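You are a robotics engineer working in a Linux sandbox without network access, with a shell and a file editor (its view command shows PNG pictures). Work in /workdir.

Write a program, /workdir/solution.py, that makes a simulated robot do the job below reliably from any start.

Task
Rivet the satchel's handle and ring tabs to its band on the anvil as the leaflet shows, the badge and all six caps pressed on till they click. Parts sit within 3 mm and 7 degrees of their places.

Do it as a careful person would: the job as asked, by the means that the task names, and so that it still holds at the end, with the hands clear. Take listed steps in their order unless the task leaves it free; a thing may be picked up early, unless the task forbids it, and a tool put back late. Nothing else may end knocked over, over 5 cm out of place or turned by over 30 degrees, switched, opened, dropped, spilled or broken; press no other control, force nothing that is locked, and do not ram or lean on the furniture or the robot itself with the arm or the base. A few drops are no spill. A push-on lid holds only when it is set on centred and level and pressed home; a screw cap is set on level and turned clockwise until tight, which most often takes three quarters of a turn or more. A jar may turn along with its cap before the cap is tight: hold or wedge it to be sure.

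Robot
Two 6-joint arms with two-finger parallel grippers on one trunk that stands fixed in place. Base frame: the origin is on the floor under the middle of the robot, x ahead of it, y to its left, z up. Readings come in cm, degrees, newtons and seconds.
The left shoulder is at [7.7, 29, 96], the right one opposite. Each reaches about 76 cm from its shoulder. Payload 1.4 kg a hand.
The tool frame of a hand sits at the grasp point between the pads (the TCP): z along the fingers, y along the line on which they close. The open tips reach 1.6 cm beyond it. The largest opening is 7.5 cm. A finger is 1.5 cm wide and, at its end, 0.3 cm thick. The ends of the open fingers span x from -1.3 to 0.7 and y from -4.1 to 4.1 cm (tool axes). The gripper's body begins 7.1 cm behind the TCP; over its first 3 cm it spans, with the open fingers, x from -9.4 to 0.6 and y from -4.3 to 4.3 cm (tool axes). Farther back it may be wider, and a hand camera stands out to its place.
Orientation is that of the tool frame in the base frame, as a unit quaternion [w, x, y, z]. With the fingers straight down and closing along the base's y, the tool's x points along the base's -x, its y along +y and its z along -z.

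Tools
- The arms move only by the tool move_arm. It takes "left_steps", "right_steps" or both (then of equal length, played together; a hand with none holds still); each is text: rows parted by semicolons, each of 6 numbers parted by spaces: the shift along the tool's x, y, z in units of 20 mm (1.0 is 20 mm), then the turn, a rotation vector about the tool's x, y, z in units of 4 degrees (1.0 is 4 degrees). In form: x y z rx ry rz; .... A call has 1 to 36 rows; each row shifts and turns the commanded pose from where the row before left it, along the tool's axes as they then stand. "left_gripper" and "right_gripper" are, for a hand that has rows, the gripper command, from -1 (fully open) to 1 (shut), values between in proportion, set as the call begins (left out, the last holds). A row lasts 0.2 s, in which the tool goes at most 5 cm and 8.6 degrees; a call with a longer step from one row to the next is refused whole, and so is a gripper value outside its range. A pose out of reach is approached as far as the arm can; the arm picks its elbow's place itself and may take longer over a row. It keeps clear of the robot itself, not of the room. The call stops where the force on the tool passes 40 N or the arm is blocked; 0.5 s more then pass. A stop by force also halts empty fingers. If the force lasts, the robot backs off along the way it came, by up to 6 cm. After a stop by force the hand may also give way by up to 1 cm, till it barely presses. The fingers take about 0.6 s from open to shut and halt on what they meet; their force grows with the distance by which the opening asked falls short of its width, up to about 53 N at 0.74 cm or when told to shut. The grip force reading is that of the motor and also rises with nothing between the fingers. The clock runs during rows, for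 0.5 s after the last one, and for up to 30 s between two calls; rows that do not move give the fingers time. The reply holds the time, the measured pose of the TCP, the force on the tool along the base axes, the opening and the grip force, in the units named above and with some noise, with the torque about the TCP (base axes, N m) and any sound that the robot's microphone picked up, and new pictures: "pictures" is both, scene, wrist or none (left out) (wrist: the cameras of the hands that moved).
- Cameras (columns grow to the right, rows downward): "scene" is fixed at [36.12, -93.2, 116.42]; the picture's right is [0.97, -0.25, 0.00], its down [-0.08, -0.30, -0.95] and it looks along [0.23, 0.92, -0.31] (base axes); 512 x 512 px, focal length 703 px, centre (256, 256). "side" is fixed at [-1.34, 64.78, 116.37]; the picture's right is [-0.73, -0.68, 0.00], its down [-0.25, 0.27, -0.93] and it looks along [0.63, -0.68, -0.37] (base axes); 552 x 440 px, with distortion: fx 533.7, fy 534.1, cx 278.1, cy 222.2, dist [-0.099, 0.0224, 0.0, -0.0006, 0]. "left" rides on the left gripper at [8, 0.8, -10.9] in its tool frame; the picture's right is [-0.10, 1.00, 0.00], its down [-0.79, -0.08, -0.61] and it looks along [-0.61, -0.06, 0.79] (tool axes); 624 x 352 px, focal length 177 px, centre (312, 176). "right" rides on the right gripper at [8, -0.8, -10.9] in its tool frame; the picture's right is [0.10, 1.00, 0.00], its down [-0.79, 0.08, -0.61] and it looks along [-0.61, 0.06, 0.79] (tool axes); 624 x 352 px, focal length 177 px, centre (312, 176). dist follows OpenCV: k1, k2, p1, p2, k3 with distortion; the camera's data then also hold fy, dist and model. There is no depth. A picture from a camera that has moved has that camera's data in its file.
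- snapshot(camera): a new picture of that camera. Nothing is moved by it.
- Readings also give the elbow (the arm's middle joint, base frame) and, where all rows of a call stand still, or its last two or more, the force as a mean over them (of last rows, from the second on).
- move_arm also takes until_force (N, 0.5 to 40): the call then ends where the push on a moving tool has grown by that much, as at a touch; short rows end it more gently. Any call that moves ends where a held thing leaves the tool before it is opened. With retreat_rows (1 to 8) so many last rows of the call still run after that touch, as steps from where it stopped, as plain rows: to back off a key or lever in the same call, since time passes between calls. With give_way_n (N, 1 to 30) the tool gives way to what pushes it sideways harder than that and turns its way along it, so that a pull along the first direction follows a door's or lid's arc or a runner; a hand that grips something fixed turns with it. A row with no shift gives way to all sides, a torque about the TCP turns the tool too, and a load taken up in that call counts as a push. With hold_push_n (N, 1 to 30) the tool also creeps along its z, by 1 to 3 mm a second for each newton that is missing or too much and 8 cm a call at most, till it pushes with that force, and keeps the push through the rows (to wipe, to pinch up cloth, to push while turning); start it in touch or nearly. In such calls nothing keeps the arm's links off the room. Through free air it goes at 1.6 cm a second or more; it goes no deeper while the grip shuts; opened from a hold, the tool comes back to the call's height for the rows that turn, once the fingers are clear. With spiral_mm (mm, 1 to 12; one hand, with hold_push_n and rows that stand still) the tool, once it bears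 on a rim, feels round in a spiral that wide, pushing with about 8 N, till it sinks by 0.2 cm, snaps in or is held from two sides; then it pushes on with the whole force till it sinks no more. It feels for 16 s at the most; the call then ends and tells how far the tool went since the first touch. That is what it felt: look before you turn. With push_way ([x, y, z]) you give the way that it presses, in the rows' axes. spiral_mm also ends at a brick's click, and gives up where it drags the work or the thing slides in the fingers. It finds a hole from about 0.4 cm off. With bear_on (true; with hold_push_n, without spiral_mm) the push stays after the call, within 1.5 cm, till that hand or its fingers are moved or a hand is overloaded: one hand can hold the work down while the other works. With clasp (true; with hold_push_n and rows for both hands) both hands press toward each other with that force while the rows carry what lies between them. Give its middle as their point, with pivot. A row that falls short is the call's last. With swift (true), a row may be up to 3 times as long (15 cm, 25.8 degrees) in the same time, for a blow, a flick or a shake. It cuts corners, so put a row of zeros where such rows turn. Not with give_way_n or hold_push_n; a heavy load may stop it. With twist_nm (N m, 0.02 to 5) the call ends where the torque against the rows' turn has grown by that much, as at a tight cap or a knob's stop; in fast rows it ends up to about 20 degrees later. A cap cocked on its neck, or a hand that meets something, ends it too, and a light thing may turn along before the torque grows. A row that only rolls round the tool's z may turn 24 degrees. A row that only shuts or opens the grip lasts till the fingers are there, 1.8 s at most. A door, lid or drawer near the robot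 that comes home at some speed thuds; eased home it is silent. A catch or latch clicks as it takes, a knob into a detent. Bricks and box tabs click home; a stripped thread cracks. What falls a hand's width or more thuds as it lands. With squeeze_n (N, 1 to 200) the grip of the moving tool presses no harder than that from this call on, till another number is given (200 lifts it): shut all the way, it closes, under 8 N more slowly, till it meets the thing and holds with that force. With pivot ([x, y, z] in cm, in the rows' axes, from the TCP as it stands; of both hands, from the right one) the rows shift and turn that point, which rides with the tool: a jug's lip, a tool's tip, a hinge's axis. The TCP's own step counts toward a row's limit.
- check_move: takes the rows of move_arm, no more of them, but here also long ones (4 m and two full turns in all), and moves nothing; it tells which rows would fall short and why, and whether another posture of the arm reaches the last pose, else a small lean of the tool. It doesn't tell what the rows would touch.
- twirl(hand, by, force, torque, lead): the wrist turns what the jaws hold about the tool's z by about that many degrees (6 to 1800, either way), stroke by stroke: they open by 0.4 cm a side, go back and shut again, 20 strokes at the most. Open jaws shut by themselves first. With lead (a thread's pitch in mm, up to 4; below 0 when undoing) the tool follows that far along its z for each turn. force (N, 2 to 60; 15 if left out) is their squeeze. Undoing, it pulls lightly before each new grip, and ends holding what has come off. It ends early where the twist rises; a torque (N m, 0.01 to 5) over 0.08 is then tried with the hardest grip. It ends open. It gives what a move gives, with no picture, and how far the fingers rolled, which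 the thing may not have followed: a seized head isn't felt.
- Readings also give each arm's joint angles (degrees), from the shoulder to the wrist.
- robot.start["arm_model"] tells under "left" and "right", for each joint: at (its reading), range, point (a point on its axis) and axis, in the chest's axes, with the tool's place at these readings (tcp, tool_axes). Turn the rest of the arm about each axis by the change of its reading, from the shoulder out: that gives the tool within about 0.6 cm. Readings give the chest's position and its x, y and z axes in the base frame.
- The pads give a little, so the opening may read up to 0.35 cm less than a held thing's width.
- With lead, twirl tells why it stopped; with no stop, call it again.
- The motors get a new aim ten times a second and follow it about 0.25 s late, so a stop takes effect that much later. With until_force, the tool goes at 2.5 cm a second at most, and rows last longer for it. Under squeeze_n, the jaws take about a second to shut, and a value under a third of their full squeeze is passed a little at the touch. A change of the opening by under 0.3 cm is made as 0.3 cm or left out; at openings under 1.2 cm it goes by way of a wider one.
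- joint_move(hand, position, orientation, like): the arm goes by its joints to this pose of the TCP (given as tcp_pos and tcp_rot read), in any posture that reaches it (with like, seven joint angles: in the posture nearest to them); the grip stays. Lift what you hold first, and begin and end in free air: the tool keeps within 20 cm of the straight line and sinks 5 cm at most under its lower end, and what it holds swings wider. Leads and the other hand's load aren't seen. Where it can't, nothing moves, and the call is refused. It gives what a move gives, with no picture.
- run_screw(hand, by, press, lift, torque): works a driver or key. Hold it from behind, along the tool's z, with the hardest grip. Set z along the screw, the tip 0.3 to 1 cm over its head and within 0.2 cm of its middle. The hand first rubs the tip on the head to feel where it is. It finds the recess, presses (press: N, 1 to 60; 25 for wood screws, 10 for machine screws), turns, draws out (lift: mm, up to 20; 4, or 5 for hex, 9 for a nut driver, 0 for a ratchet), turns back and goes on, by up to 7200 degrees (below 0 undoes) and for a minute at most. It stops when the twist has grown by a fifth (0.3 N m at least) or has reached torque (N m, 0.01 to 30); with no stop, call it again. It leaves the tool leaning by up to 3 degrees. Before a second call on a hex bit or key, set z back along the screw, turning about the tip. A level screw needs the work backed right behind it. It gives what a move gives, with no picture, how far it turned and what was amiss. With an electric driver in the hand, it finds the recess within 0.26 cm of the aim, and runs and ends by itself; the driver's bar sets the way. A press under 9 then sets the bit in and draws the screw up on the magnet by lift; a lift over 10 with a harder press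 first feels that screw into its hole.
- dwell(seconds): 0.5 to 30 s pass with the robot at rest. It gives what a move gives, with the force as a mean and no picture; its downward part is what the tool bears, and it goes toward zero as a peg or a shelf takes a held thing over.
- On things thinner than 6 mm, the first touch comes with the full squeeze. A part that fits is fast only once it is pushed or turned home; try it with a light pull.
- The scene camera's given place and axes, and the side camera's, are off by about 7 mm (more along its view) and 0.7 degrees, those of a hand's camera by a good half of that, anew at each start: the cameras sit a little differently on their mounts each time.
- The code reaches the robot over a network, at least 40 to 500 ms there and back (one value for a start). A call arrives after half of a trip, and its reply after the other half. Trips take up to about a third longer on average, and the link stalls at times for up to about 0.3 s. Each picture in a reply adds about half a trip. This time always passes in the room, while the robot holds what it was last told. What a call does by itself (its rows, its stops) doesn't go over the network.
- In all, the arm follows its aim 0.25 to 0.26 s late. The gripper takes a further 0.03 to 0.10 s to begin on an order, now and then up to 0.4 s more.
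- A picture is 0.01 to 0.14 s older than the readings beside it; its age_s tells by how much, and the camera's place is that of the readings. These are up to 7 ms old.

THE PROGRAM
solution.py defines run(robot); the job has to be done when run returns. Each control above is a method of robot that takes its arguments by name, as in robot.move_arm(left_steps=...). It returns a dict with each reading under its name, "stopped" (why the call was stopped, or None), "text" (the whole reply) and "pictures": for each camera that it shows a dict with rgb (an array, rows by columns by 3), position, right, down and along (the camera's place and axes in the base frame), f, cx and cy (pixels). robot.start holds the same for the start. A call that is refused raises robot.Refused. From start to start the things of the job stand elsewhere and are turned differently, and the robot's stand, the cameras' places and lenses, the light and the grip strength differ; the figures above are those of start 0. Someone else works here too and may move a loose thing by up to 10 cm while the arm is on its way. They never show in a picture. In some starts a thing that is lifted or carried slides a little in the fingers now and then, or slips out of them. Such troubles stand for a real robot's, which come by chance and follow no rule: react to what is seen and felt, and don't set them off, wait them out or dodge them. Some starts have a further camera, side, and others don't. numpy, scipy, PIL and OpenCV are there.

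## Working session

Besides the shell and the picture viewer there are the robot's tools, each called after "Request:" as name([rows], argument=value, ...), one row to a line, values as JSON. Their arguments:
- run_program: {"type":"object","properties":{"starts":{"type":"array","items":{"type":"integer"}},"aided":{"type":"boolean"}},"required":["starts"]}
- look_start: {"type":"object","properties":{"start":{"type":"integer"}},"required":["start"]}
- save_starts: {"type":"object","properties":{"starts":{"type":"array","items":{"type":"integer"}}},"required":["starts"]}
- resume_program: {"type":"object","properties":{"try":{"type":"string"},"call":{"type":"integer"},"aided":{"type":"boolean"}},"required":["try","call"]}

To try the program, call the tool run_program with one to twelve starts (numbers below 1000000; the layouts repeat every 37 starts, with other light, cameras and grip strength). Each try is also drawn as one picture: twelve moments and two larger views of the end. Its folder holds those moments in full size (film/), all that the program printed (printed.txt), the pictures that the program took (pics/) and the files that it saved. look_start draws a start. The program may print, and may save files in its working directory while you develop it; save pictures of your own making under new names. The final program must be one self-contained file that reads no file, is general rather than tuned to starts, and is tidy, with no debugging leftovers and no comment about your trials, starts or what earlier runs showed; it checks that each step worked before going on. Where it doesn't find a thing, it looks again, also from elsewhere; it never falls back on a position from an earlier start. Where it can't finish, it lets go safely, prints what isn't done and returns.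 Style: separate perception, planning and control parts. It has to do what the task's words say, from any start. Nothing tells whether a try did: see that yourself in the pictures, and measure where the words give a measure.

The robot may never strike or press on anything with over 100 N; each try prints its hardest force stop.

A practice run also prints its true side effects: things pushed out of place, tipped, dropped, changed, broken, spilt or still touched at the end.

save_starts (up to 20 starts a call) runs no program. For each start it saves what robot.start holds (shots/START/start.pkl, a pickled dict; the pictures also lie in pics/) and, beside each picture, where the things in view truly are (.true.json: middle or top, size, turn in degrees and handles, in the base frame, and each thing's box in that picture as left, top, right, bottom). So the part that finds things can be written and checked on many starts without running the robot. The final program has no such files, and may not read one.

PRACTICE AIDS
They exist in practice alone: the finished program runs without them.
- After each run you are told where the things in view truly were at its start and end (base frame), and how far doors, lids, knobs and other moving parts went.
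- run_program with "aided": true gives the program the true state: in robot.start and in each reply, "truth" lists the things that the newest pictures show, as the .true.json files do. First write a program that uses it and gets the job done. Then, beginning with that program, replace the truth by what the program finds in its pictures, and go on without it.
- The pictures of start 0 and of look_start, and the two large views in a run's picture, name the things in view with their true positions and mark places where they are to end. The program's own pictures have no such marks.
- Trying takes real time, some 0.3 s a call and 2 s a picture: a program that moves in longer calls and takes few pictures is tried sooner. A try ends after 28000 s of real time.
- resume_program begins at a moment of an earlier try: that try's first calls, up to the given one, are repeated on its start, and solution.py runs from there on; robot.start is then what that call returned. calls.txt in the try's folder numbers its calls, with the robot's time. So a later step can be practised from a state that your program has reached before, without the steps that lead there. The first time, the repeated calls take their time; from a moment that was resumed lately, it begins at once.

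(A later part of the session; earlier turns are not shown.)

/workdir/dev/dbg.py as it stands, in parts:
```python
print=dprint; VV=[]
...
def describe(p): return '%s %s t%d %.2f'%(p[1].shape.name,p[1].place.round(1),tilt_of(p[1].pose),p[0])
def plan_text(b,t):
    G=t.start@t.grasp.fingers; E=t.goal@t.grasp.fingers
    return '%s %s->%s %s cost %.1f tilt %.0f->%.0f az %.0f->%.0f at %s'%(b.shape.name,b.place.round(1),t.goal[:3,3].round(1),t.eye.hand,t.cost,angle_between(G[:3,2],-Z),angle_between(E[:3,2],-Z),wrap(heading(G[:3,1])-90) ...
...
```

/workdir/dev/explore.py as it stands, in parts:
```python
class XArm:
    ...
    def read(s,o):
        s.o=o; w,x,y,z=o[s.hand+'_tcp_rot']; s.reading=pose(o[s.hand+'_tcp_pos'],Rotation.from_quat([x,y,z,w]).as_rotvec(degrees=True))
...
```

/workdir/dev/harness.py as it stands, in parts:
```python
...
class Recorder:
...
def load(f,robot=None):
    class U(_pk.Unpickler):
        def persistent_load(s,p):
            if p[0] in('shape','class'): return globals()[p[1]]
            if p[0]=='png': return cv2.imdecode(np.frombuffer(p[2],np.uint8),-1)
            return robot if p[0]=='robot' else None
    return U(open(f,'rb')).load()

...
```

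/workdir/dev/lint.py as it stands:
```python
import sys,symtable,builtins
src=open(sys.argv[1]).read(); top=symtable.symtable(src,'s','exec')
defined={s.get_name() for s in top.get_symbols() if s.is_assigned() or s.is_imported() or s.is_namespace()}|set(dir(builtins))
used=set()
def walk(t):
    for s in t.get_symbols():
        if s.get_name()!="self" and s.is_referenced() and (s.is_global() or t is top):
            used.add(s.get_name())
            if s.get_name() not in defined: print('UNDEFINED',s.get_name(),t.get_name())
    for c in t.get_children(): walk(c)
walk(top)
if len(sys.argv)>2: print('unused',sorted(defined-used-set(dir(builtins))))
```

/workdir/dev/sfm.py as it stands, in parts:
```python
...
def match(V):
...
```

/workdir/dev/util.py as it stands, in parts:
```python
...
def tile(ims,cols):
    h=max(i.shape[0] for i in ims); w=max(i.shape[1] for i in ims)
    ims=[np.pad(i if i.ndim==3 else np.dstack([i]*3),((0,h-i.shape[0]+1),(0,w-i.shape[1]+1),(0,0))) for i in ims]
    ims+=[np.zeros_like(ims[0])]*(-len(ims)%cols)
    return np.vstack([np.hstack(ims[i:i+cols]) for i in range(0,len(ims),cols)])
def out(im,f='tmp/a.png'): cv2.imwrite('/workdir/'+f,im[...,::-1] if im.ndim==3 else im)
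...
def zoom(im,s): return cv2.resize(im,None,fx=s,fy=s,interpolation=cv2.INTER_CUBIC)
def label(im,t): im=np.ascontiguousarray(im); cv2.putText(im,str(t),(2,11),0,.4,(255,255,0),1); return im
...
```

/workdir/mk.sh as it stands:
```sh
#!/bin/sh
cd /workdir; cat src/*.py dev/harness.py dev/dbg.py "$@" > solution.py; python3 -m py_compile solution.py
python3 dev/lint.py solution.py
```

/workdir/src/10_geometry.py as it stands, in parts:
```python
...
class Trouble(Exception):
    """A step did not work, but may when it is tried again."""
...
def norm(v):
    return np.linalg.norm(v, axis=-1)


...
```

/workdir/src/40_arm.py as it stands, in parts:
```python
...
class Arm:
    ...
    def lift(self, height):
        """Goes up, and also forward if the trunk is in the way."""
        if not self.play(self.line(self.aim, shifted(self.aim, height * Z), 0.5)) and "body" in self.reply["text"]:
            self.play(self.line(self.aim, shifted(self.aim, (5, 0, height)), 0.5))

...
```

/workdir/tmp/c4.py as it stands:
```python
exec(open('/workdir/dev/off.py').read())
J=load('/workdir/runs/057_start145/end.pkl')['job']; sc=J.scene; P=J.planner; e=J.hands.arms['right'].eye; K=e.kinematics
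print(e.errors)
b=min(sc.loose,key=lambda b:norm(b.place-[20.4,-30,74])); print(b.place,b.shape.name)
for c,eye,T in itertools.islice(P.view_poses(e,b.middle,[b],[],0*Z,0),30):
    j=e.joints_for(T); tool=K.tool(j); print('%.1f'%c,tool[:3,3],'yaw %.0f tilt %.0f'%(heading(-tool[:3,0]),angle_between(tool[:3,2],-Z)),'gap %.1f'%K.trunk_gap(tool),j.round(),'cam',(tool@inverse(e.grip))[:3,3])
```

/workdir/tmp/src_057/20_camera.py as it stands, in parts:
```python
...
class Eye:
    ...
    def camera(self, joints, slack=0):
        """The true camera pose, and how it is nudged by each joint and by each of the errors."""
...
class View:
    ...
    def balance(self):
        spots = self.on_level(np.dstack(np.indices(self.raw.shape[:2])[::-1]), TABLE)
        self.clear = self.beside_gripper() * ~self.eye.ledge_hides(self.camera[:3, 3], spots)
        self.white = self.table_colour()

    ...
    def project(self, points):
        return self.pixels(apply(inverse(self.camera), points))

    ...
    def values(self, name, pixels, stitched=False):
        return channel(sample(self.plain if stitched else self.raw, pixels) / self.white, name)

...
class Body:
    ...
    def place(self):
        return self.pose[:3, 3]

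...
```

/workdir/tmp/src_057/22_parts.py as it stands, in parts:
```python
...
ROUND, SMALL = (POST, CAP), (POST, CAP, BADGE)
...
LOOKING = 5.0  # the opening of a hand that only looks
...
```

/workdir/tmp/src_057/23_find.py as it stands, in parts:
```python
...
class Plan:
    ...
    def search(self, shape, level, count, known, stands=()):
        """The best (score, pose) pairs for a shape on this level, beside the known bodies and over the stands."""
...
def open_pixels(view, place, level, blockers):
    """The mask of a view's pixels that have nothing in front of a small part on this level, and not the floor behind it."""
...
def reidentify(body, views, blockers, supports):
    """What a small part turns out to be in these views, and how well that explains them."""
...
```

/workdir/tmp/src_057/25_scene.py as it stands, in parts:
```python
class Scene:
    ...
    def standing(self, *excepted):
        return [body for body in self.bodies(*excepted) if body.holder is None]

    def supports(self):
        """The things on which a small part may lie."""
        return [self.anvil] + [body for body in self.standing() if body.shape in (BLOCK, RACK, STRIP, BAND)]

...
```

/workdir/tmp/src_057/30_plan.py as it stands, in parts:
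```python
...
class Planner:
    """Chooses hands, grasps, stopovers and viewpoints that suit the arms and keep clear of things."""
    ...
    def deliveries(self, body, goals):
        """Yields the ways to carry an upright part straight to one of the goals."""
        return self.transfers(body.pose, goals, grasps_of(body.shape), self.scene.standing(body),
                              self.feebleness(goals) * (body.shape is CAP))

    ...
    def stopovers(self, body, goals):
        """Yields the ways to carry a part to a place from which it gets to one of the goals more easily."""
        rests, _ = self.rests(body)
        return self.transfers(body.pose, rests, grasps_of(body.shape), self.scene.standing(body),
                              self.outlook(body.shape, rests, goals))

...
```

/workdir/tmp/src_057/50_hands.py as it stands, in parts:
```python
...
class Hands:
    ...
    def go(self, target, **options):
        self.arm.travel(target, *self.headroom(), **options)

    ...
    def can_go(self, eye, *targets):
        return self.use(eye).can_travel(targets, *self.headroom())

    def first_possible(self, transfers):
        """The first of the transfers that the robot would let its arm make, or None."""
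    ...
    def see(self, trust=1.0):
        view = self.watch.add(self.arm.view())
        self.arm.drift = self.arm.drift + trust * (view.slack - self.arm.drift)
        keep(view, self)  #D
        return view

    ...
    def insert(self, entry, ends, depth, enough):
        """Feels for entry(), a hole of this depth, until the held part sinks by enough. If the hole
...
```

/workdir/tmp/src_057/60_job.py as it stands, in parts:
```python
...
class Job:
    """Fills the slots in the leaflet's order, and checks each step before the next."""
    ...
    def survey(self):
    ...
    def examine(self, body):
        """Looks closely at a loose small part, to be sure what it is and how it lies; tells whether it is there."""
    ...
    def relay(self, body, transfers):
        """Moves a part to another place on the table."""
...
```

```bash
cd /workdir && cat > tmp/c7.py <<'E'
import glob,re
for f in sorted(glob.glob('/workdir/runs/0[45]*/dev.txt')):
    L=open(f).read().split('\n')
    for i,l in enumerate(L):
        if re.match(r'(PLAN|RELAY) .*ring tab \[',l):
            sh=next((x for x in L[i:i+8] if 'shut w' in x),None); ge=next((x for x in L[i:i+8] if 'at grasp' in x),'')
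            m=re.search(r'(left|right) cost (\S+) tilt (\S+) az (\S+) at (\[.*?\])',l)
            if sh and 'of 0.34' in sh: print(f[14:26],m[1],m[3],m[4],m[5],sh.strip()[:20],ge.strip()[13:])
E
python3 tmp/c7.py | sort -k3 | awk '{print}' | cut -c1-170 | sort -t' ' -k3,3n | tail -45; grep -n "TAB = " -A8 src/22_parts.py
```

```text
046_start65/ right 15->15 -45->-0 [1.6 0.1 1.7] shut w 0.32 of 0.34  [ 0.03 -0.08 -0.05 -0.03 -0.19  0.13] [0.3  0.25 0.13]
050_start63/ right 20->20 26->-0 [1.6 0.1 1.7] shut w 0.34 of 0.34  [-0.06 -0.12 -0.1  -0.45  0.1  -0.1 ] [-0.59 -0.72 -0.03]
050_start64/ right 20->20 54->0 [1.6 0.1 1.7] shut w 0.35 of 0.34  [ 0.02  0.08  0.   -0.   -0.11  0.29] [-0.09 -0.15  0.63]
057_start116 left 20->20 77->-0 [ 1.6 -0.1  1.7] shut w 0.35 of 0.34  [-0.04 -0.09  0.03  0.08 -0.07 -0.24] [ 0.   -0.28  0.25]
057_start116 left 24->25 5->-0 [ 1.6 -0.1  1.7] shut w 0.32 of 0.34  [ 0.05  0.05 -0.07 -0.16  0.11  0.1 ] [ 0.28 -0.1   0.  ]
040_start2/d left 25->25 -66->-0 [1.6 0.1 1.7] shut w 0.31 of 0.34  96 err [ 0.02 -0.08  0.02 -0.16  0.04 -0.24] [-0.22 -0.16  0.78]
042_start25/ left 25->25 -60->-135 [1.6 0.1 1.7] shut w 0.30 of 0.34  96 err [ 0.02  0.07 -0.03 -0.22  0.23  0.  ] [-0.95  0.18  0.  ]
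047_start81/ left 25->25 -39->-0 [ 1.6 -0.1  1.7] shut w 0.33 of 0.34  [ 0.07 -0.   -0.03 -0.   -0.27  0.07] [ 0.61 -0.12  0.15]
047_start99/ left 25->25 -58->45 [1.6 0.1 1.7] shut w 0.32 of 0.34  [-0.01  0.09 -0.08  0.13  0.14 -0.06] [-0.6   0.14 -0.68]
048_start51/ right 25->25 -31->-0 [1.6 0.1 1.7] shut w 0.34 of 0.34  [-0.01  0.03  0.05 -0.03  0.15  0.14] [-1.36 -1.77  0.37]
048_start55/ right 25->25 151->-1 [1.6 0.1 1.7] shut w 0.34 of 0.34  [-0.03  0.05 -0.04  0.   -0.16  0.03] [-0.34 -0.23  0.34]
049_start76/ left 25->25 -66->-0 [1.6 0.1 1.7] shut w 0.34 of 0.34  [-0.08  0.02  0.03  0.08  0.08  0.09] [-0.09  0.23  0.45]
046_start37/ left 30->30 6->-0 [ 1.6 -0.1  1.8] shut w 0.32 of 0.34  [ 0.03 -0.03 -0.02  0.36  0.21 -0.27] [-0.92  0.17  0.19]
049_start123 left 30->30 -119->0 [1.6 0.1 1.8] shut w 0.32 of 0.34  [-0.08  0.05  0.04  0.2   0.21 -0.05] [-0.8   1.17  0.06]
049_start136 left 30->30 -58->-45 [1.6 0.1 1.8] shut w 0.31 of 0.34  [-0.02  0.01 -0.07 -0.12  0.21 -0.08] [-0.89  0.1  -0.03]
052_start73/ left 30->30 -157->0 [1.6 0.1 1.8] shut w 0.34 of 0.34  [-0.07 -0.04 -0.07 -0.01  0.11 -0.22] [-0.27  0.45  0.54]
052_start74/ left 30->30 6->-0 [ 1.6 -0.1  1.8] shut w 0.32 of 0.34  [-0.08 -0.07  0.05  0.02  0.19 -0.19] [-0.96  0.37  0.38]
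053_start110 left 30->30 -157->0 [1.6 0.1 1.8] shut w 0.33 of 0.34  [-0.02 -0.09 -0.06  0.07 -0.04 -0.24] [ 0.26 -0.14  0.51]
057_start144 right 30->30 157->0 [ 1.6 -0.1  1.8] shut w 0.66 of 0.34  [ 0.01  0.05 -0.04 -0.1   0.09  0.09] [-0.57 -0.63 -0.19]
040_start9/d left 35->35 43->0 [ 1.6 -0.1  1.8] shut w 0.32 of 0.34  99 err [0.01 0.08 0.03 0.13 0.15 0.07] [ 1.38 -0.24  0.07]
040_start9/d right 35->35 31->0 [1.6 0.1 1.8] shut w 0.32 of 0.34  94 err [-0.03  0.05 -0.07 -0.16  0.23  0.  ] [-1.43 -1.07  0.49]
042_start9/d left 35->35 43->0 [ 1.6 -0.1  1.8] shut w 0.32 of 0.34  98 err [ 0.01  0.13 -0.04  0.13  0.23  0.1 ] [-0.32  0.27 -0.36]
042_start9/d right 35->35 31->0 [1.6 0.1 1.8] shut w 0.34 of 0.34  92 err [ 0.03  0.11  0.01  0.13 -0.04  0.03] [ 0.39 -0.02  0.39]
045_start9/d left 35->35 42->0 [ 1.6 -0.1  1.8] shut w 0.32 of 0.34  [ 0.09  0.    0.03 -0.08 -0.23  0.16] [ 1.24 -0.79  0.2 ]
045_start9/d right 35->35 31->0 [1.6 0.1 1.8] shut w 0.34 of 0.34  [ 0.06  0.1  -0.02  0.12  0.04  0.3 ] [-1.08 -0.76  0.7 ]
046_start65/ left 35->35 -19->-45 [1.6 0.1 1.8] shut w 0.32 of 0.34  [-0.08  0.03  0.01  0.22  0.09  0.27] [-0.96  0.56  0.42]
048_start57/ right 35->35 89->0 [1.6 0.1 1.8] shut w 0.32 of 0.34  [ 0.13 -0.04  0.12  0.03 -0.24 -0.23] [-1.45 -1.08 -0.06]
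052_start72/ right 35->35 -5->0 [1.6 0.1 1.8] shut w 0.33 of 0.34  [-0.05  0.02  0.01  0.    0.29 -0.03] [-1.81 -0.62  0.13]
057_start144 right 35->35 144->0 [ 1.6 -0.1  1.8] shut w 0.66 of 0.34  [-0.04  0.07  0.05  0.09  0.01  0.14] [ 0.77  0.39 -0.05]
042_start25/ right 40->40 -7->90 [1.6 0.1 1.8] shut w 0.30 of 0.34  93 err [-0.02 -0.03 -0.   -0.04  0.15 -0.25] [-1.24 -0.24  0.35]
047_start81/ right 40->40 51->-0 [1.6 0.1 1.8] shut w 0.68 of 0.34  [ 0.11 -0.03 -0.04 -0.05  0.09  0.04] [0.2  0.07 0.24]
047_start81/ right 40->40 52->-0 [1.6 0.1 1.8] shut w 0.33 of 0.34  [ 0.08 -0.01  0.04  0.27 -0.14  0.03] [-0.02 -0.22  0.47]
047_start99/ right 40->40 -9->-30 [1.6 0.1 1.8] shut w 0.32 of 0.34  [ 0.02 -0.12 -0.02  0.01  0.15  0.08] [-0.24 -0.01 -0.04]
052_start72/ left 40->40 -85->0 [ 1.6 -0.1  1.8] shut w 0.33 of 0.34  [-0.1  -0.01 -0.02  0.13 -0.03 -0.23] [-1.42  0.73  0.42]
040_start13/ left 45->45 -19->-120 [ 1.6 -0.1  1.8] shut w 0.31 of 0.34  94 err [ 0.03  0.05 -0.09  0.18  0.05  0.09] [-0.19  0.25  0.02]
045_start13/ left 45->45 -19->-120 [ 1.6 -0.1  1.8] shut w 0.31 of 0.34  [-0.04 -0.08 -0.11 -0.08 -0.24 -0.17] [ 0.53 -0.39 -0.23]
048_start59/ left 45->45 -61->-0 [1.6 0.1 1.8] shut w 0.32 of 0.34  [ 0.04  0.1  -0.08  0.09  0.19 -0.06] [-0.54 -0.02  0.07]
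049_start136 right 45->45 -9->-15 [1.6 0.1 1.8] shut w 0.31 of 0.34  [-0.01 -0.1   0.09  0.04 -0.26 -0.16] [-0.14 -0.16  0.13]
050_start64/ right 45->45 113->0 [ 1.6 -0.1  1.8] shut w 0.32 of 0.34  [ 0.07 -0.04 -0.06  0.23  0.05 -0.34] [-0.23 -0.1   0.29]
042_start25/ left 50->50 45->-45 [ 1.6 -0.1  1.8] shut w 0.34 of 0.34  83 err [ 0.09  0.   -0.1  -0.17 -0.19  0.13] [ 0.14  0.05 -0.32]
049_start136 left 50->50 -90->-45 [ 1.6 -0.1  1.8] shut w 0.34 of 0.34  [-0.07 -0.09 -0.05 -0.17 -0.04 -0.26] [-0.87  0.79  0.39]
053_start106 left 50->50 -59->0 [1.6 0.1 1.8] shut w 0.32 of 0.34  [-0.01  0.02  0.08  0.07  0.02  0.16] [-0.1   0.41  0.02]
057_start143 left 50->50 -59->0 [1.6 0.1 1.8] shut w 0.32 of 0.34  [ 0.07  0.08  0.11 -0.02 -0.17  0.02] [0.24 0.29 0.03]
042_start25/ left 53->53 -89->-45 [ 1.6 -0.1  1.8] shut w 0.00 of 0.34  48 err [-0.01  0.   -0.02  0.21  0.13 -0.04] [-0.21  0.42  0.52]
049_start85/ right 53->53 37->0 [ 1.6 -0.1  1.8] shut w 0.31 of 0.34  [-0.03  0.08 -0.03  0.18 -0.13  0.09] [-0.87 -0.32  0.54]
57:TALL = HANDLE, TAB = Shape("handle", handle_pieces()), Shape("ring tab", tab_pieces())
58-
59-
60-CAMERA = Shape("camera", [Piece(list(itertools.product((1.0, 10.0), (-2.0, 2.0), (-10.4, -13.6))))])  # with its bracket
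61-
62-
63-@functools.cache
64-def gripper(opening, with_camera=True):
65-    """The gripper in the tool frame."""
```

```bash
cd /workdir && cat tmp/e4.py; python3 tmp/e4.py 057_start144 578 582 599 603; ls runs/057_start144/v | sed -n '/057[0-9]/,/0606/p' | tr '\n' ' '
```

```text
# held part / target overlay zoom: RUN calls...
exec(open('/workdir/dev/off.py').read())
run=sys.argv[1]; ims=[]
for n in sys.argv[2:]:
    S=load('/workdir/runs/%s/v/%04d.pkl'%(run,int(n))); v=S['v']; sc=S['sc']
    b=S['held'] or min((b for b in sc.loose),key=lambda b:norm(outer_frame(v,b)[:3,3]-v.fingers[:3,3]))
    c=v.project(apply(v.fingers,FINGER_END*Z)); r=36; s=6
    im=zoom(v.raw,s).copy()
    for bb in [b]:
        P=outer_frame(v,bb)
        for pc in bb.shape.pieces:
            uv=v.project(apply(P,pc.corners)); uv=uv[hull(uv)]
            cv2.polylines(im,[((uv+.5)*s).round().astype(np.int32)],True,(255,0,0),1)
    x0,y0=int(c[0]-r)*s,int(c[1]-r)*s
    ims.append(label(im[max(y0,0):y0+2*r*s,max(x0,0):x0+2*r*s].copy(),'%s %s %s'%(run[-3:],n,v.eye.hand)))
out(tile(ims,3))
0576.pkl 0578.pkl 0582.pkl 0587.pkl 0589.pkl 0592.pkl 0596.pkl 0598.pkl 0603.pkl 0608.pkl 0610.pkl 0613.pkl 0616.pkl 0618.pkl 0621.pkl 0623.pkl 0626.pkl 0628.pkl 0635.pkl 0638.pkl 0640.pkl 0643.pkl 0645.pkl 0649.pkl 0651.pkl 0654.pkl 0656.pkl 0662.pkl 0664.pkl 0666.pkl 0669.pkl 0671.pkl 0678.pkl 0680.pkl 0683.pkl 0685.pkl 0692.pkl 0695.pkl 0697.pkl 0699.pkl 0702.pkl 0704.pkl 0711.pkl 0713.pkl 0716.pkl 0726.pkl 0728.pkl 0736.pkl 0738.pkl 0741.pkl 0754.pkl 0768.pkl 0782.pkl 0796.pkl 0799.pkl 0807.pkl 0809.pkl 0811.pkl 0814.pkl 0816.pkl 0826.pkl 0828.pkl 0831.pkl 0842.pkl 0844.pkl 0852.pkl 0854.pkl 0857.pkl 0869.pkl 0871.pkl 0879.pkl 0881.pkl 0884.pkl 0894.pkl 0896.pkl 0904.pkl 0906.pkl 0909.pkl 0922.pkl 0924.pkl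 0928.pkl 0930.pkl 0933.pkl 0944.pkl 0946.pkl 0948.pkl 0951.pkl 0954.pkl 0956.pkl Traceback (most recent call last):
  File "/workdir/tmp/e4.py", line 5, in <module>
    S=load('/workdir/runs/%s/v/%04d.pkl'%(run,int(n))); v=S['v']; sc=S['sc']
  File "<string>", line 40, in load
FileNotFoundError: [Errno 2] No such file or directory: '/workdir/runs/057_start144/v/0599.pkl'
```

```bash
cd /workdir && sed 's/r=36; s=6/r=48; s=4/' tmp/e4.py > tmp/e5.py; python3 tmp/e5.py 057_start144 576 578 582 596 598 603; grep -n "def tab_pieces" -A12 src/22_parts.py
```

```text
48:def tab_pieces():
49-    bow = np.radians(np.linspace(0, 180, 9))
50-    path = np.vstack([(1.33, 0.41), np.c_[1.33 * np.cos(bow), 1.53 + 1.3 * np.sin(bow)], (-1.33, 0.41)])
51-    ring = [Piece(apply(pose(RING * X, 90 * Z), piece.corners), GOLD) for piece in tube(path, [0.17] * 11, GOLD)]
52-    roll = Piece(apply(pose((RING, 0, 0.43), 90 * X), prism(circle(0.43), -1, 1)), BROWN)
53-    plate = Piece(prism(rectangle(1.26, 1.0, 0.4) + (0.34, 0), 0, FOOT_THICKNESS), BROWN)
54-    return [plate, *holes([0], 0.28, FOOT_THICKNESS, ANY), roll, *ring]
55-
56-
57-TALL = HANDLE, TAB = Shape("handle", handle_pieces()), Shape("ring tab", tab_pieces())
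58-
59-
60-CAMERA = Shape("camera", [Piece(list(itertools.product((1.0, 10.0), (-2.0, 2.0), (-10.4, -13.6))))])  # with its bracket
```

View /workdir/tmp/a.png

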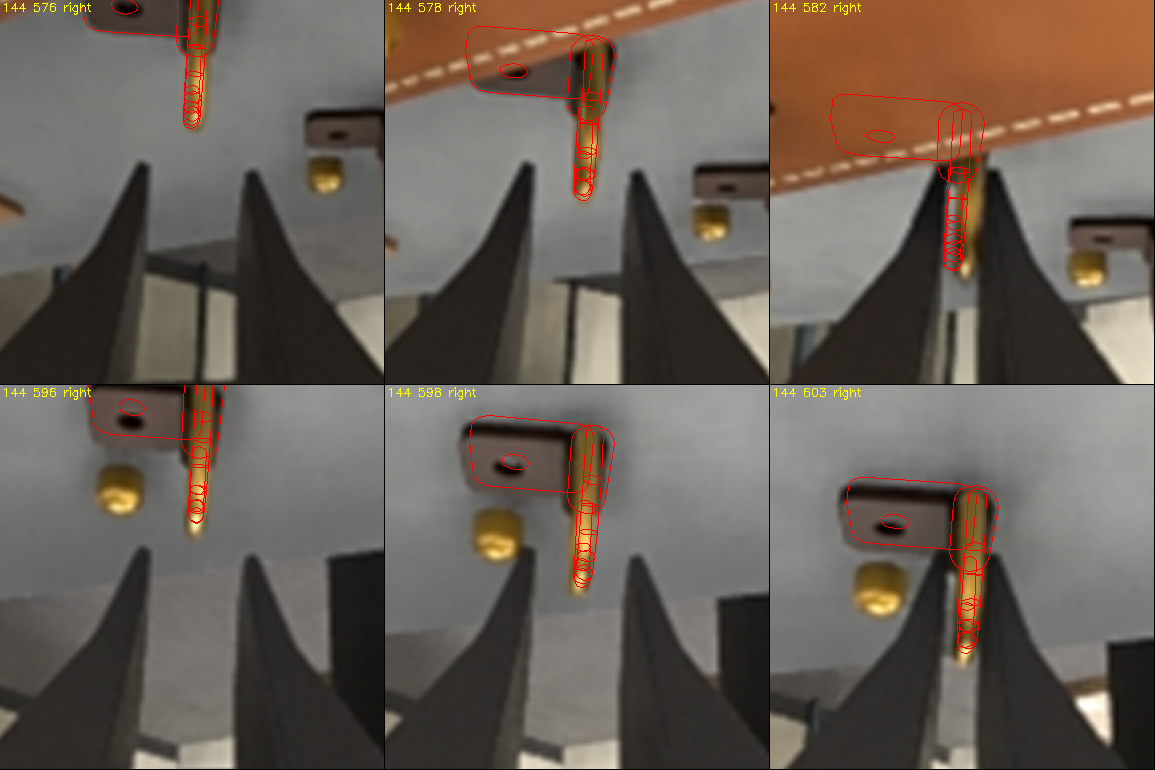

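```bash
cd /workdir && python3 - <<'E'
import sys; sys.path.insert(0,'/workdir/dev'); from sub import sub
sub('40','''class Arm:
    """Moves''','''class FellShort(Trouble):
    """The robot has not let an arm get to where it was sent."""


class Arm:
    """Moves''')
sub('40','''            raise Trouble("the %s arm was stopped on its way" % self.hand)''','''            raise (Trouble if self.reply["stopped"] else FellShort)("the %s arm was stopped on its way" % self.hand)''')
sub('50','''                if self.can_go(eye, target):
                    self.go(target, opening=LOOKING, look=True)
                    views.append(self.see())
                    break
''','''                with contextlib.suppress(FellShort):
                    if self.can_go(eye, target):
                        self.go(target, opening=LOOKING, look=True)
                        views.append(self.see())
                        break
''')
sub('60','''    def work(self):
        self.survey()
        trouble''','''    def begin(self):
        """Surveys the table, and anew if that is cut short."""
        for _ in range(2):
            with contextlib.suppress(Trouble):
                return self.survey()
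            print('SURVEY AGAIN')  #D
            self.hands.arm.lift(3)
        return self.survey()

    def work(self):
        self.begin()
        trouble''')
E
grep -n "class Trouble" -A3 src/*.py; python3 tmp/c4.py | head -20
```

```text
src/10_geometry.py:19:class Trouble(Exception):
src/10_geometry.py-20-    """A step did not work, but may when it is tried again."""
src/10_geometry.py-21-
src/10_geometry.py-22-
[-0.73  0.26 -0.64 -1.76 -2.02  0.31 -0.01 -0.08 -0.16 -0.09  0.02  0.07 -0.1  -0.11  0.   -0.03 -1.59 -0.28  0.23]
[ 20.41 -30.03  73.99] cap
18.1 [ 21.29 -31.7   82.19] yaw -73 tilt 22 gap 0.3 [  2. -16. 156.  38. 111.  75.] cam [ 17.79 -21.16  89.26]
18.2 [ 21.66 -31.55  82.14] yaw -58 tilt 21 gap 0.8 [  2. -18. 157.  33. 109.  59.] cam [ 15.67 -22.31  89.35]
18.2 [ 21.34 -28.68  82.08] yaw 75 tilt 18 gap 0.2 [  2. -16. 156.  37.  73. -73.] cam [ 19.71 -39.18  89.84]
18.3 [ 21.72 -28.84  82.04] yaw 60 tilt 17 gap 0.7 [  2. -18. 157.  32.  75. -58.] cam [ 17.34 -38.47  89.87]
18.4 [ 22.07 -29.24  78.48] yaw 46 tilt 7 gap 0.5 [  8.  -2. 157.  20.  86. -38.] cam [ 16.32 -36.2   88.05]
18.5 [ 21.89 -31.14  78.41] yaw -44 tilt 10 gap 0.5 [ -5.  -2. 157.  20.  98.  38.] cam [ 14.9  -24.82  87.6 ]
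18.5 [ 22.04 -29.09  82.02] yaw 46 tilt 17 gap 1.1 [  2. -19. 158.  29.  78. -43.] cam [ 15.24 -37.16  89.87]
20.2 [ 23.38 -32.6   82.1 ] yaw -43 tilt 20 gap 2.3 [ -3. -15. 156.  26. 105.  39.] cam [ 15.32 -25.28  89.5 ]
20.2 [ 23.49 -27.74  82.03] yaw 46 tilt 17 gap 2.3 [  6. -15. 156.  26.  79. -38.] cam [ 16.66 -35.79  89.89]
20.3 [ 22.33 -29.58  78.89] yaw 31 tilt 3 gap 2.4 [  9.   7. 148.  28.  92. -22.] cam [ 16.42 -33.83  89.85]
20.4 [ 22.08 -29.23  82.42] yaw 46 tilt 7 gap 2.0 [  8. -11. 152.  34.  86. -38.] cam [ 16.34 -36.2   92.  ]
20.5 [ 21.44 -31.9   82.13] yaw -73 tilt 32 gap 0.0 [ 12. -15. 157.  38. 122.  86.] cam [ 17.52 -20.35  87.07]
20.5 [ 21.91 -31.14  82.36] yaw -44 tilt 10 gap 2.0 [ -5. -12. 152.  34.  98.  38.] cam [ 14.92 -24.82  91.55]
20.5 [ 22.63 -33.15  82.14] yaw -58 tilt 21 gap 1.6 [ -4. -15. 155.  30. 108.  53.] cam [ 16.67 -23.93  89.4 ]
20.5 [ 22.77 -27.2   82.05] yaw 60 tilt 17 gap 1.5 [  7. -15. 155.  30.  76. -52.] cam [ 18.35 -36.8   89.89]
20.8 [ 21.27 -28.43  81.8 ] yaw 75 tilt 28 gap -0.2 [ -9. -16. 157.  37.  62. -84.] cam [ 19.34 -40.11  87.54]
20.8 [ 22.29 -29.51  82.42] yaw 31 tilt 7 gap 2.2 [  6. -11. 151.  32.  88. -25.] cam [ 14.87 -34.68  91.97]
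20.8 [ 19.27 -31.3   82.81] yaw 31 tilt 3 gap 0.9 [  5.  -9. 150.  40.  92. -26.] cam [ 13.41 -35.56  93.79]
```

```bash
cd /workdir && cat > tmp/x_near.py <<'E'

def run(robot):
    robot=Recorder(robot); old=load('/workdir/runs/057_start145/end.pkl',robot)['job']
    job=Job(robot); H=job.hands
    for h,a in H.arms.items():
        e=old.hands.arms[h].eye; a.eye.errors,a.eye.grip,a.eye.bench=e.errors,e.grip,e.bench
    job.scene=H.scene=old.scene; job.planner=H.planner=Planner(job.scene,[a.eye for a in H.arms.values()])
    for b in sorted(job.scene.loose,key=lambda b:b.place[0])[:4]:
        print('---',b.shape.name,b.place); job.examine(b)
    for b in sorted(job.scene.loose,key=lambda b:b.place[0])[:3]:
        goals=[g for s in job.slots if s.shape is b.shape for g in s.goals(job.scene)]
        print('---',b.shape.name,b.place)
        t=H.first_possible(job.planner.deliveries(b,goals)); print(t and plan_text(b,t))
        if t:
            try: job.relay(b,job.planner.stopovers(b,goals))
            except Trouble as e: print('TROUBLE',e); H.arm.lift(3)
E
./mk.sh tmp/x_near.py
```

```text
(no output)
```

Request:
run_program(starts=[145])

```text
start 145: the program ran to its end; ended at 324 s after 118 calls; force stops 0; side effects: none; picture: runs/059_start145/film.png
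truly, at the start (base frame, cm): stiffening strip middle [36.1, 24.8, 76.1], turned -15.0 degrees; leather band middle [34.3, 18.3, 76.2], turned -15.0 degrees; rivet post middle [33.8, -38.4, 74.8], turned -156.0 degrees; rivet post middle [24.5, -22.9, 74.8], turned 89.0 degrees; rivet post middle [32.1, -13.8, 74.8], turned -54.0 degrees; rivet post middle [43.2, -6.0, 74.8], turned -113.0 degrees; rivet post middle [35.8, -7.2, 75.6], turned 159.0 degrees; rivet post middle [19.6, -17.2, 74.8], turned 25.0 degrees; leather handle middle [52.1, -17.6, 76.7], turned 94.0 degrees; ring tab middle [50.2, -2.7, 75.5], turned 63.0 degrees; ring tab middle [45.3, -10.1, 75.5], turned -84.0 degrees; rivet cap middle [22.2, -8.0, 74.5], turned 32.0 degrees; rivet cap middle [31.2, -9.2, 74.5], turned -49.0 degrees; rivet cap middle [21.0, -29.9, 74.5], turned 78.0 degrees; rivet cap middle [30.1, 0.7, 74.5], turned 167.0 degrees; rivet cap middle [35.7, -16.3, 75.3], turned -73.0 degrees
truly, at the end (base frame, cm): stiffening strip middle [36.1, 24.8, 76.1], turned -15.0 degrees; leather band middle [34.3, 18.3, 76.2], turned -15.0 degrees; rivet post middle [33.8, -38.4, 74.8], turned -156.0 degrees; rivet post middle [25.5, 5.9, 74.8], turned 29.0 degrees; rivet post middle [32.1, -13.8, 74.8], turned -54.0 degrees; rivet post middle [43.2, -6.0, 74.8], turned -113.0 degrees; rivet post middle [35.8, -7.2, 75.6], turned 159.0 degrees; rivet post middle [19.6, -17.2, 74.8], turned 25.0 degrees; leather handle middle [52.1, -17.6, 76.7], turned 94.0 degrees; ring tab middle [50.2, -2.7, 75.5], turned 63.0 degrees; ring tab middle [45.3, -10.1, 75.5], turned -84.0 degrees; rivet cap middle [29.4, 11.8, 74.5], turned -58.0 degrees; rivet cap middle [31.2, -9.2, 74.5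], turned -49.0 degrees; rivet cap middle [27.6, -4.1, 74.5], turned 79.0 degrees; rivet cap middle [30.1, 0.7, 74.5], turned 167.0 degrees; rivet cap middle [35.7, -16.3, 75.3], turned -73.0 degrees
```

```bash
cd /workdir; cut -c1-170 runs/059_start145/dev.txt; cat runs/059_start145/printed.txt
```

```text
--- post [ 18.82 -17.19  74.04]
  refused right right hand would fall short: row 26 (row 26: the arm would meet the robot's body; short by 1.0 cm and 0.0 degrees; no clear posture reaches the last p
EXAMINED post [ 18.8 -17.2  74. ] t0 0.87 -> post [ 18.9 -17.1  74. ] t0 0.37 3 None call 8
--- cap [ 20.41 -30.03  73.99]
EXAMINED cap [ 20.4 -30.   74. ] t0 0.96 -> cap [ 20.4 -30.   74.1] t0 0.94 3 None call 16
--- cap [21.47 -7.9  73.98]
EXAMINED cap [21.5 -7.9 74. ] t0 0.94 -> cap [21.4 -7.8 74. ] t0 0.97 3 None call 23
--- post [ 23.83 -23.01  74.  ]
EXAMINED post [ 23.8 -23.   74. ] t0 0.82 -> post [ 23.9 -23.   74. ] t0 0.95 3 None call 31
--- cap [ 20.41 -30.02  74.07]
cap [ 20.4 -30.   74.1]->[36.9  6.1 77.6] right cost 1.7 tilt 20->20 az 15->-60 at [0.  0.  0.3]
RELAY cap [ 20.4 -30.   74.1]->[26.9 -4.  74. ] right cost 1.7 tilt 20->20 az 15->15 at [0.  0.  0.3] tilt 0 -> 0
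 seen [-0.    0.06  0.01 -0.   -0.   -0.  ] [1.0] None
  belies 19 1.00
 at grasp err [-0.   -0.06  0.09  0.02  0.08 -0.19] [ 0.   -0.06  2.18]
 shut w 1.12 of 1.14 []
  in hand [ 0.01 -0.09  0.01 -0.06 -0.45  0.  ] w 1.12 None
  belies 12 1.00
  in hand [1.0, 1.0] [0. 0. 0. 0. 0. 0.] w 1.12 None
  in hand [1.0, 1.0] [0. 0. 0. 0. 0. 0.] w 1.12 None
EXAMINED cap [26.9 -4.  74. ] t0 9.00 -> cap [26.8 -3.9 74. ] t0 0.99 3 None call 57
--- cap [21.43 -7.83 74.02]
cap [21.4 -7.8 74. ]->[36.9  6.1 77.6] right cost 0.8 tilt 15->15 az 45->-60 at [0.  0.  0.3]
RELAY cap [21.4 -7.8 74. ]->[28.8 12.  74. ] right cost 0.8 tilt 15->15 az 45->-45 at [0.  0.  0.3] tilt 0 -> 0
 seen [-0.03 -0.05 -0.    0.    0.    0.  ] [1.0] None
  belies 19 1.00
 at grasp err [-0.02 -0.06  0.13 -0.09  0.21  0.07] [-0.35 -0.21  4.62]
 shut w 1.12 of 1.14 []
  in hand [ 0.01  0.01  0.01 -0.01 -0.43 -0.  ] w 1.12 None
  belies 11 1.00
  in hand [0.73, 0.82] [0. 0. 0. 0. 0. 0.] w 1.12 None
  in hand [1.0, 1.0] [0. 0. 0. 0. 0. 0.] w 1.12 None
EXAMINED cap [28.8 12.  74. ] t0 9.00 -> cap [28.7 12.1 74. ] t0 0.97 3 None call 91
--- post [ 23.86 -22.96  73.99]
post [ 23.9 -23.   74. ]->[36.9  6.1 76.4] right cost 0.5 tilt 15->15 az 15->-60 at [0.  0.  0.9]
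RELAY post [ 23.9 -23.   74. ]->[24.9  6.  74. ] right cost 0.5 tilt 15->15 az 15->-45 at [0.  0.  0.9] tilt 0 -> 0
 seen [-0.01 -0.   -0.02  0.    0.   -0.  ] [1.0] None
  belies 15 1.00
 at grasp err [-0.08  0.04 -0.01  0.19 -0.1   0.31] [-0.68 -0.05  0.31]
 shut w 0.31 of 0.36 []
  in hand [ 0.04  0.06  0.01 -0.03 -0.37  0.  ] w 0.31 None
  belies 3 0.00
  in hand [0.25, 0.25] [0. 0. 0. 0. 0. 0.] w 0.31 None
  in hand [0.12, 0.25] [0. 0. 0. 0. 0. 0.] w 0.31 None
EXAMINED post [24.8  6.  74. ] t0 9.00 -> post [24.7  6.1 74.1] t0 0.92 3 None call 118
```

```bash
cd /workdir && cat > tmp/c2.py <<'E'
exec(open('/workdir/dev/off.py').read())
ims=[]
for a in sys.argv[1:]:
    run,call,x,y=a.split(':')
    fs=[f for f in sorted(glob.glob('/workdir/runs/%s/v/*.pkl'%run)) if int(f[-8:-4])<=int(call)][-3:]
    p=np.array([float(x),float(y),74.45]); SS=[load(f) for f in fs]; sc=SS[-1]['sc']; V=[S['v'] for S in SS]
    body=min(sc.loose,key=lambda b:norm(b.place-p))
    for f,v in zip(fs,V):
        v.balance()
        m=open_pixels(v,p,74,[b for b in sc.standing() if b.shape not in ROUND])
        c=v.project(p).astype(int); raw=v.raw.copy(); raw[m==0]=(raw[m==0]*0.7+[0,0,60]).astype(np.uint8)
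        raw=np.pad(raw,((60,60),(60,60),(0,0)))
        ims.append(label(zoom(raw[c[1]+10:c[1]+110,c[0]+10:c[0]+110],4),'%s %s'%(f[-8:-4],v.eye.hand)))
        print(v.camera[:3,3],v.white,describe(reidentify(body,[v],sc.standing(body),sc.supports())))
    print(describe(reidentify(body,V,sc.standing(body),sc.supports())))
out(tile(ims,3))
E
python3 tmp/c2.py 059_start145:8:18.8:-17.2
```

```text
[35.12 -7.99 85.74] [ 92. 100. 105.] post [ 18.8 -17.2  74. ] t0 0.46
[ 13.99 -23.3   90.3 ] [124. 128. 131.] post [ 18.9 -16.6  74. ] t0 0.00
[ 27.25 -29.59  85.91] [113. 116. 119.] post [ 18.8 -17.1  74. ] t0 0.79
post [ 18.9 -17.2  74. ] t0 0.37
```

View /workdir/tmp/a.png

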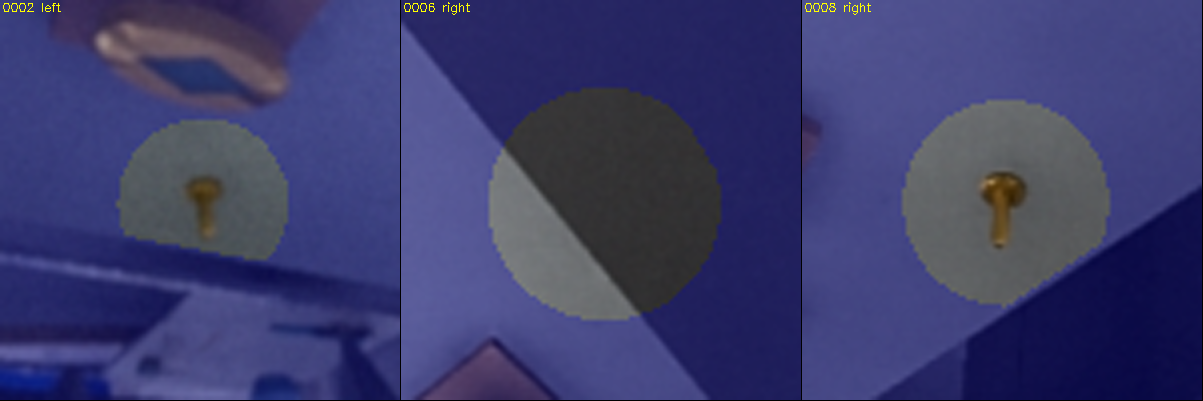

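```bash
cd /workdir; ls src; wc -l src/*; grep -n "ledge_hides" -A28 src/20_camera.py | head -90; grep -n "LEDGE" src/*.py
```

```text
10_geometry.py
20_camera.py
21_shapes.py
22_parts.py
23_find.py
24_scene.py
25_scene.py
26_survey.py
30_plan.py
40_arm.py
50_hands.py
60_job.py
   179 src/10_geometry.py
   356 src/20_camera.py
   208 src/21_shapes.py
    78 src/22_parts.py
   418 src/23_find.py
    18 src/24_scene.py
    82 src/25_scene.py
   155 src/26_survey.py
   411 src/30_plan.py
   218 src/40_arm.py
   363 src/50_hands.py
   383 src/60_job.py
  2869 total
51:    def ledge_hides(self, cameras, spots):
52-        """Whether the ledge of the robot's trunk is between these places of the camera and these spots."""
53-        x, z = self.kinematics.LEDGE
54-        sights, edge = spots - cameras, self.kinematics.base + self.errors[16:] + (x + 0.8, 0, z) - cameras
55-        return (edge[..., 0] > 0) & (sights[..., 0] * edge[..., 2] > sights[..., 2] * edge[..., 0])
56-
57-    def joints_for(self, fingers):
58-        """The joint readings at which the fingers truly have this pose."""
59-        tool = shifted(fingers, -self.errors[16:]) @ inverse(self.seat() @ self.grip)
60-        true = self.kinematics.joints(tool)
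61-        return true - self.bend(true - self.errors[:6])
62-
63-
64-def read_tool(reply, hand):
65-    turn = Rotation.from_quat(np.roll(reply[hand + "_tcp_rot"], -1))
66-    return pose(reply[hand + "_tcp_pos"], turn.as_rotvec(degrees=True))
67-
68-
69-def read_camera(picture):
70-    axes = np.column_stack([picture["right"], picture["down"], picture["along"]])
71-    return pose(picture["position"], turn_of(axes))
72-
73-
74-def hull(points):
75-    return cv2.convexHull(np.asarray(points, np.float32), returnPoints=False)[:, 0]
76-
77-
78-def fill(mask, outline, value=1):
79-    corners = np.round(np.clip(outline, -2000, 2000) * 16).astype(np.int32)
--
112:        self.clear = self.beside_gripper() * ~self.eye.ledge_hides(self.camera[:3, 3], spots)
113-        self.white = self.table_colour()
114-
115-    def update(self):
116-        self.camera, self.by_slack, self.by_errors = self.eye.camera(self.joints, self.slack)
117-
118-    @property
119-    def fingers(self):
120-        return self.camera @ self.eye.grip
121-
122-    def pixels(self, seen):
123-        """The pixels of points given in the camera's axes."""
124-        return seen[..., :2] / np.maximum(seen[..., 2:], 0.5) * self.focal + self.centre
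125-
126-    def project(self, points):
127-        return self.pixels(apply(inverse(self.camera), points))
128-
129-    def rays(self, pixels):
130-        flat = (np.asarray(pixels) - self.centre) / self.focal
131-        return np.concatenate([flat, np.ones_like(flat[..., :1])], -1) @ self.camera[:3, :3].T
132-
133-    def on_level(self, pixels, level):
134-        """The points at this height that the pixels show."""
135-        rays = self.rays(pixels)
136-        depth = (level - self.camera[2, 3]) / np.minimum(rays[..., 2:], -1e-3)
137-        return self.camera[:3, 3] + rays * depth
138-
139-    def scale(self, points):
140-        """Pixels per cm at these points."""
src/10_geometry.py:118:    LEDGE = (9.5, -10.3)  # the x and z of its edge, from the arm's base
src/10_geometry.py:167:        beyond = places[..., [0, 2]] - self.LEDGE
src/20_camera.py:53:        x, z = self.kinematics.LEDGE
```

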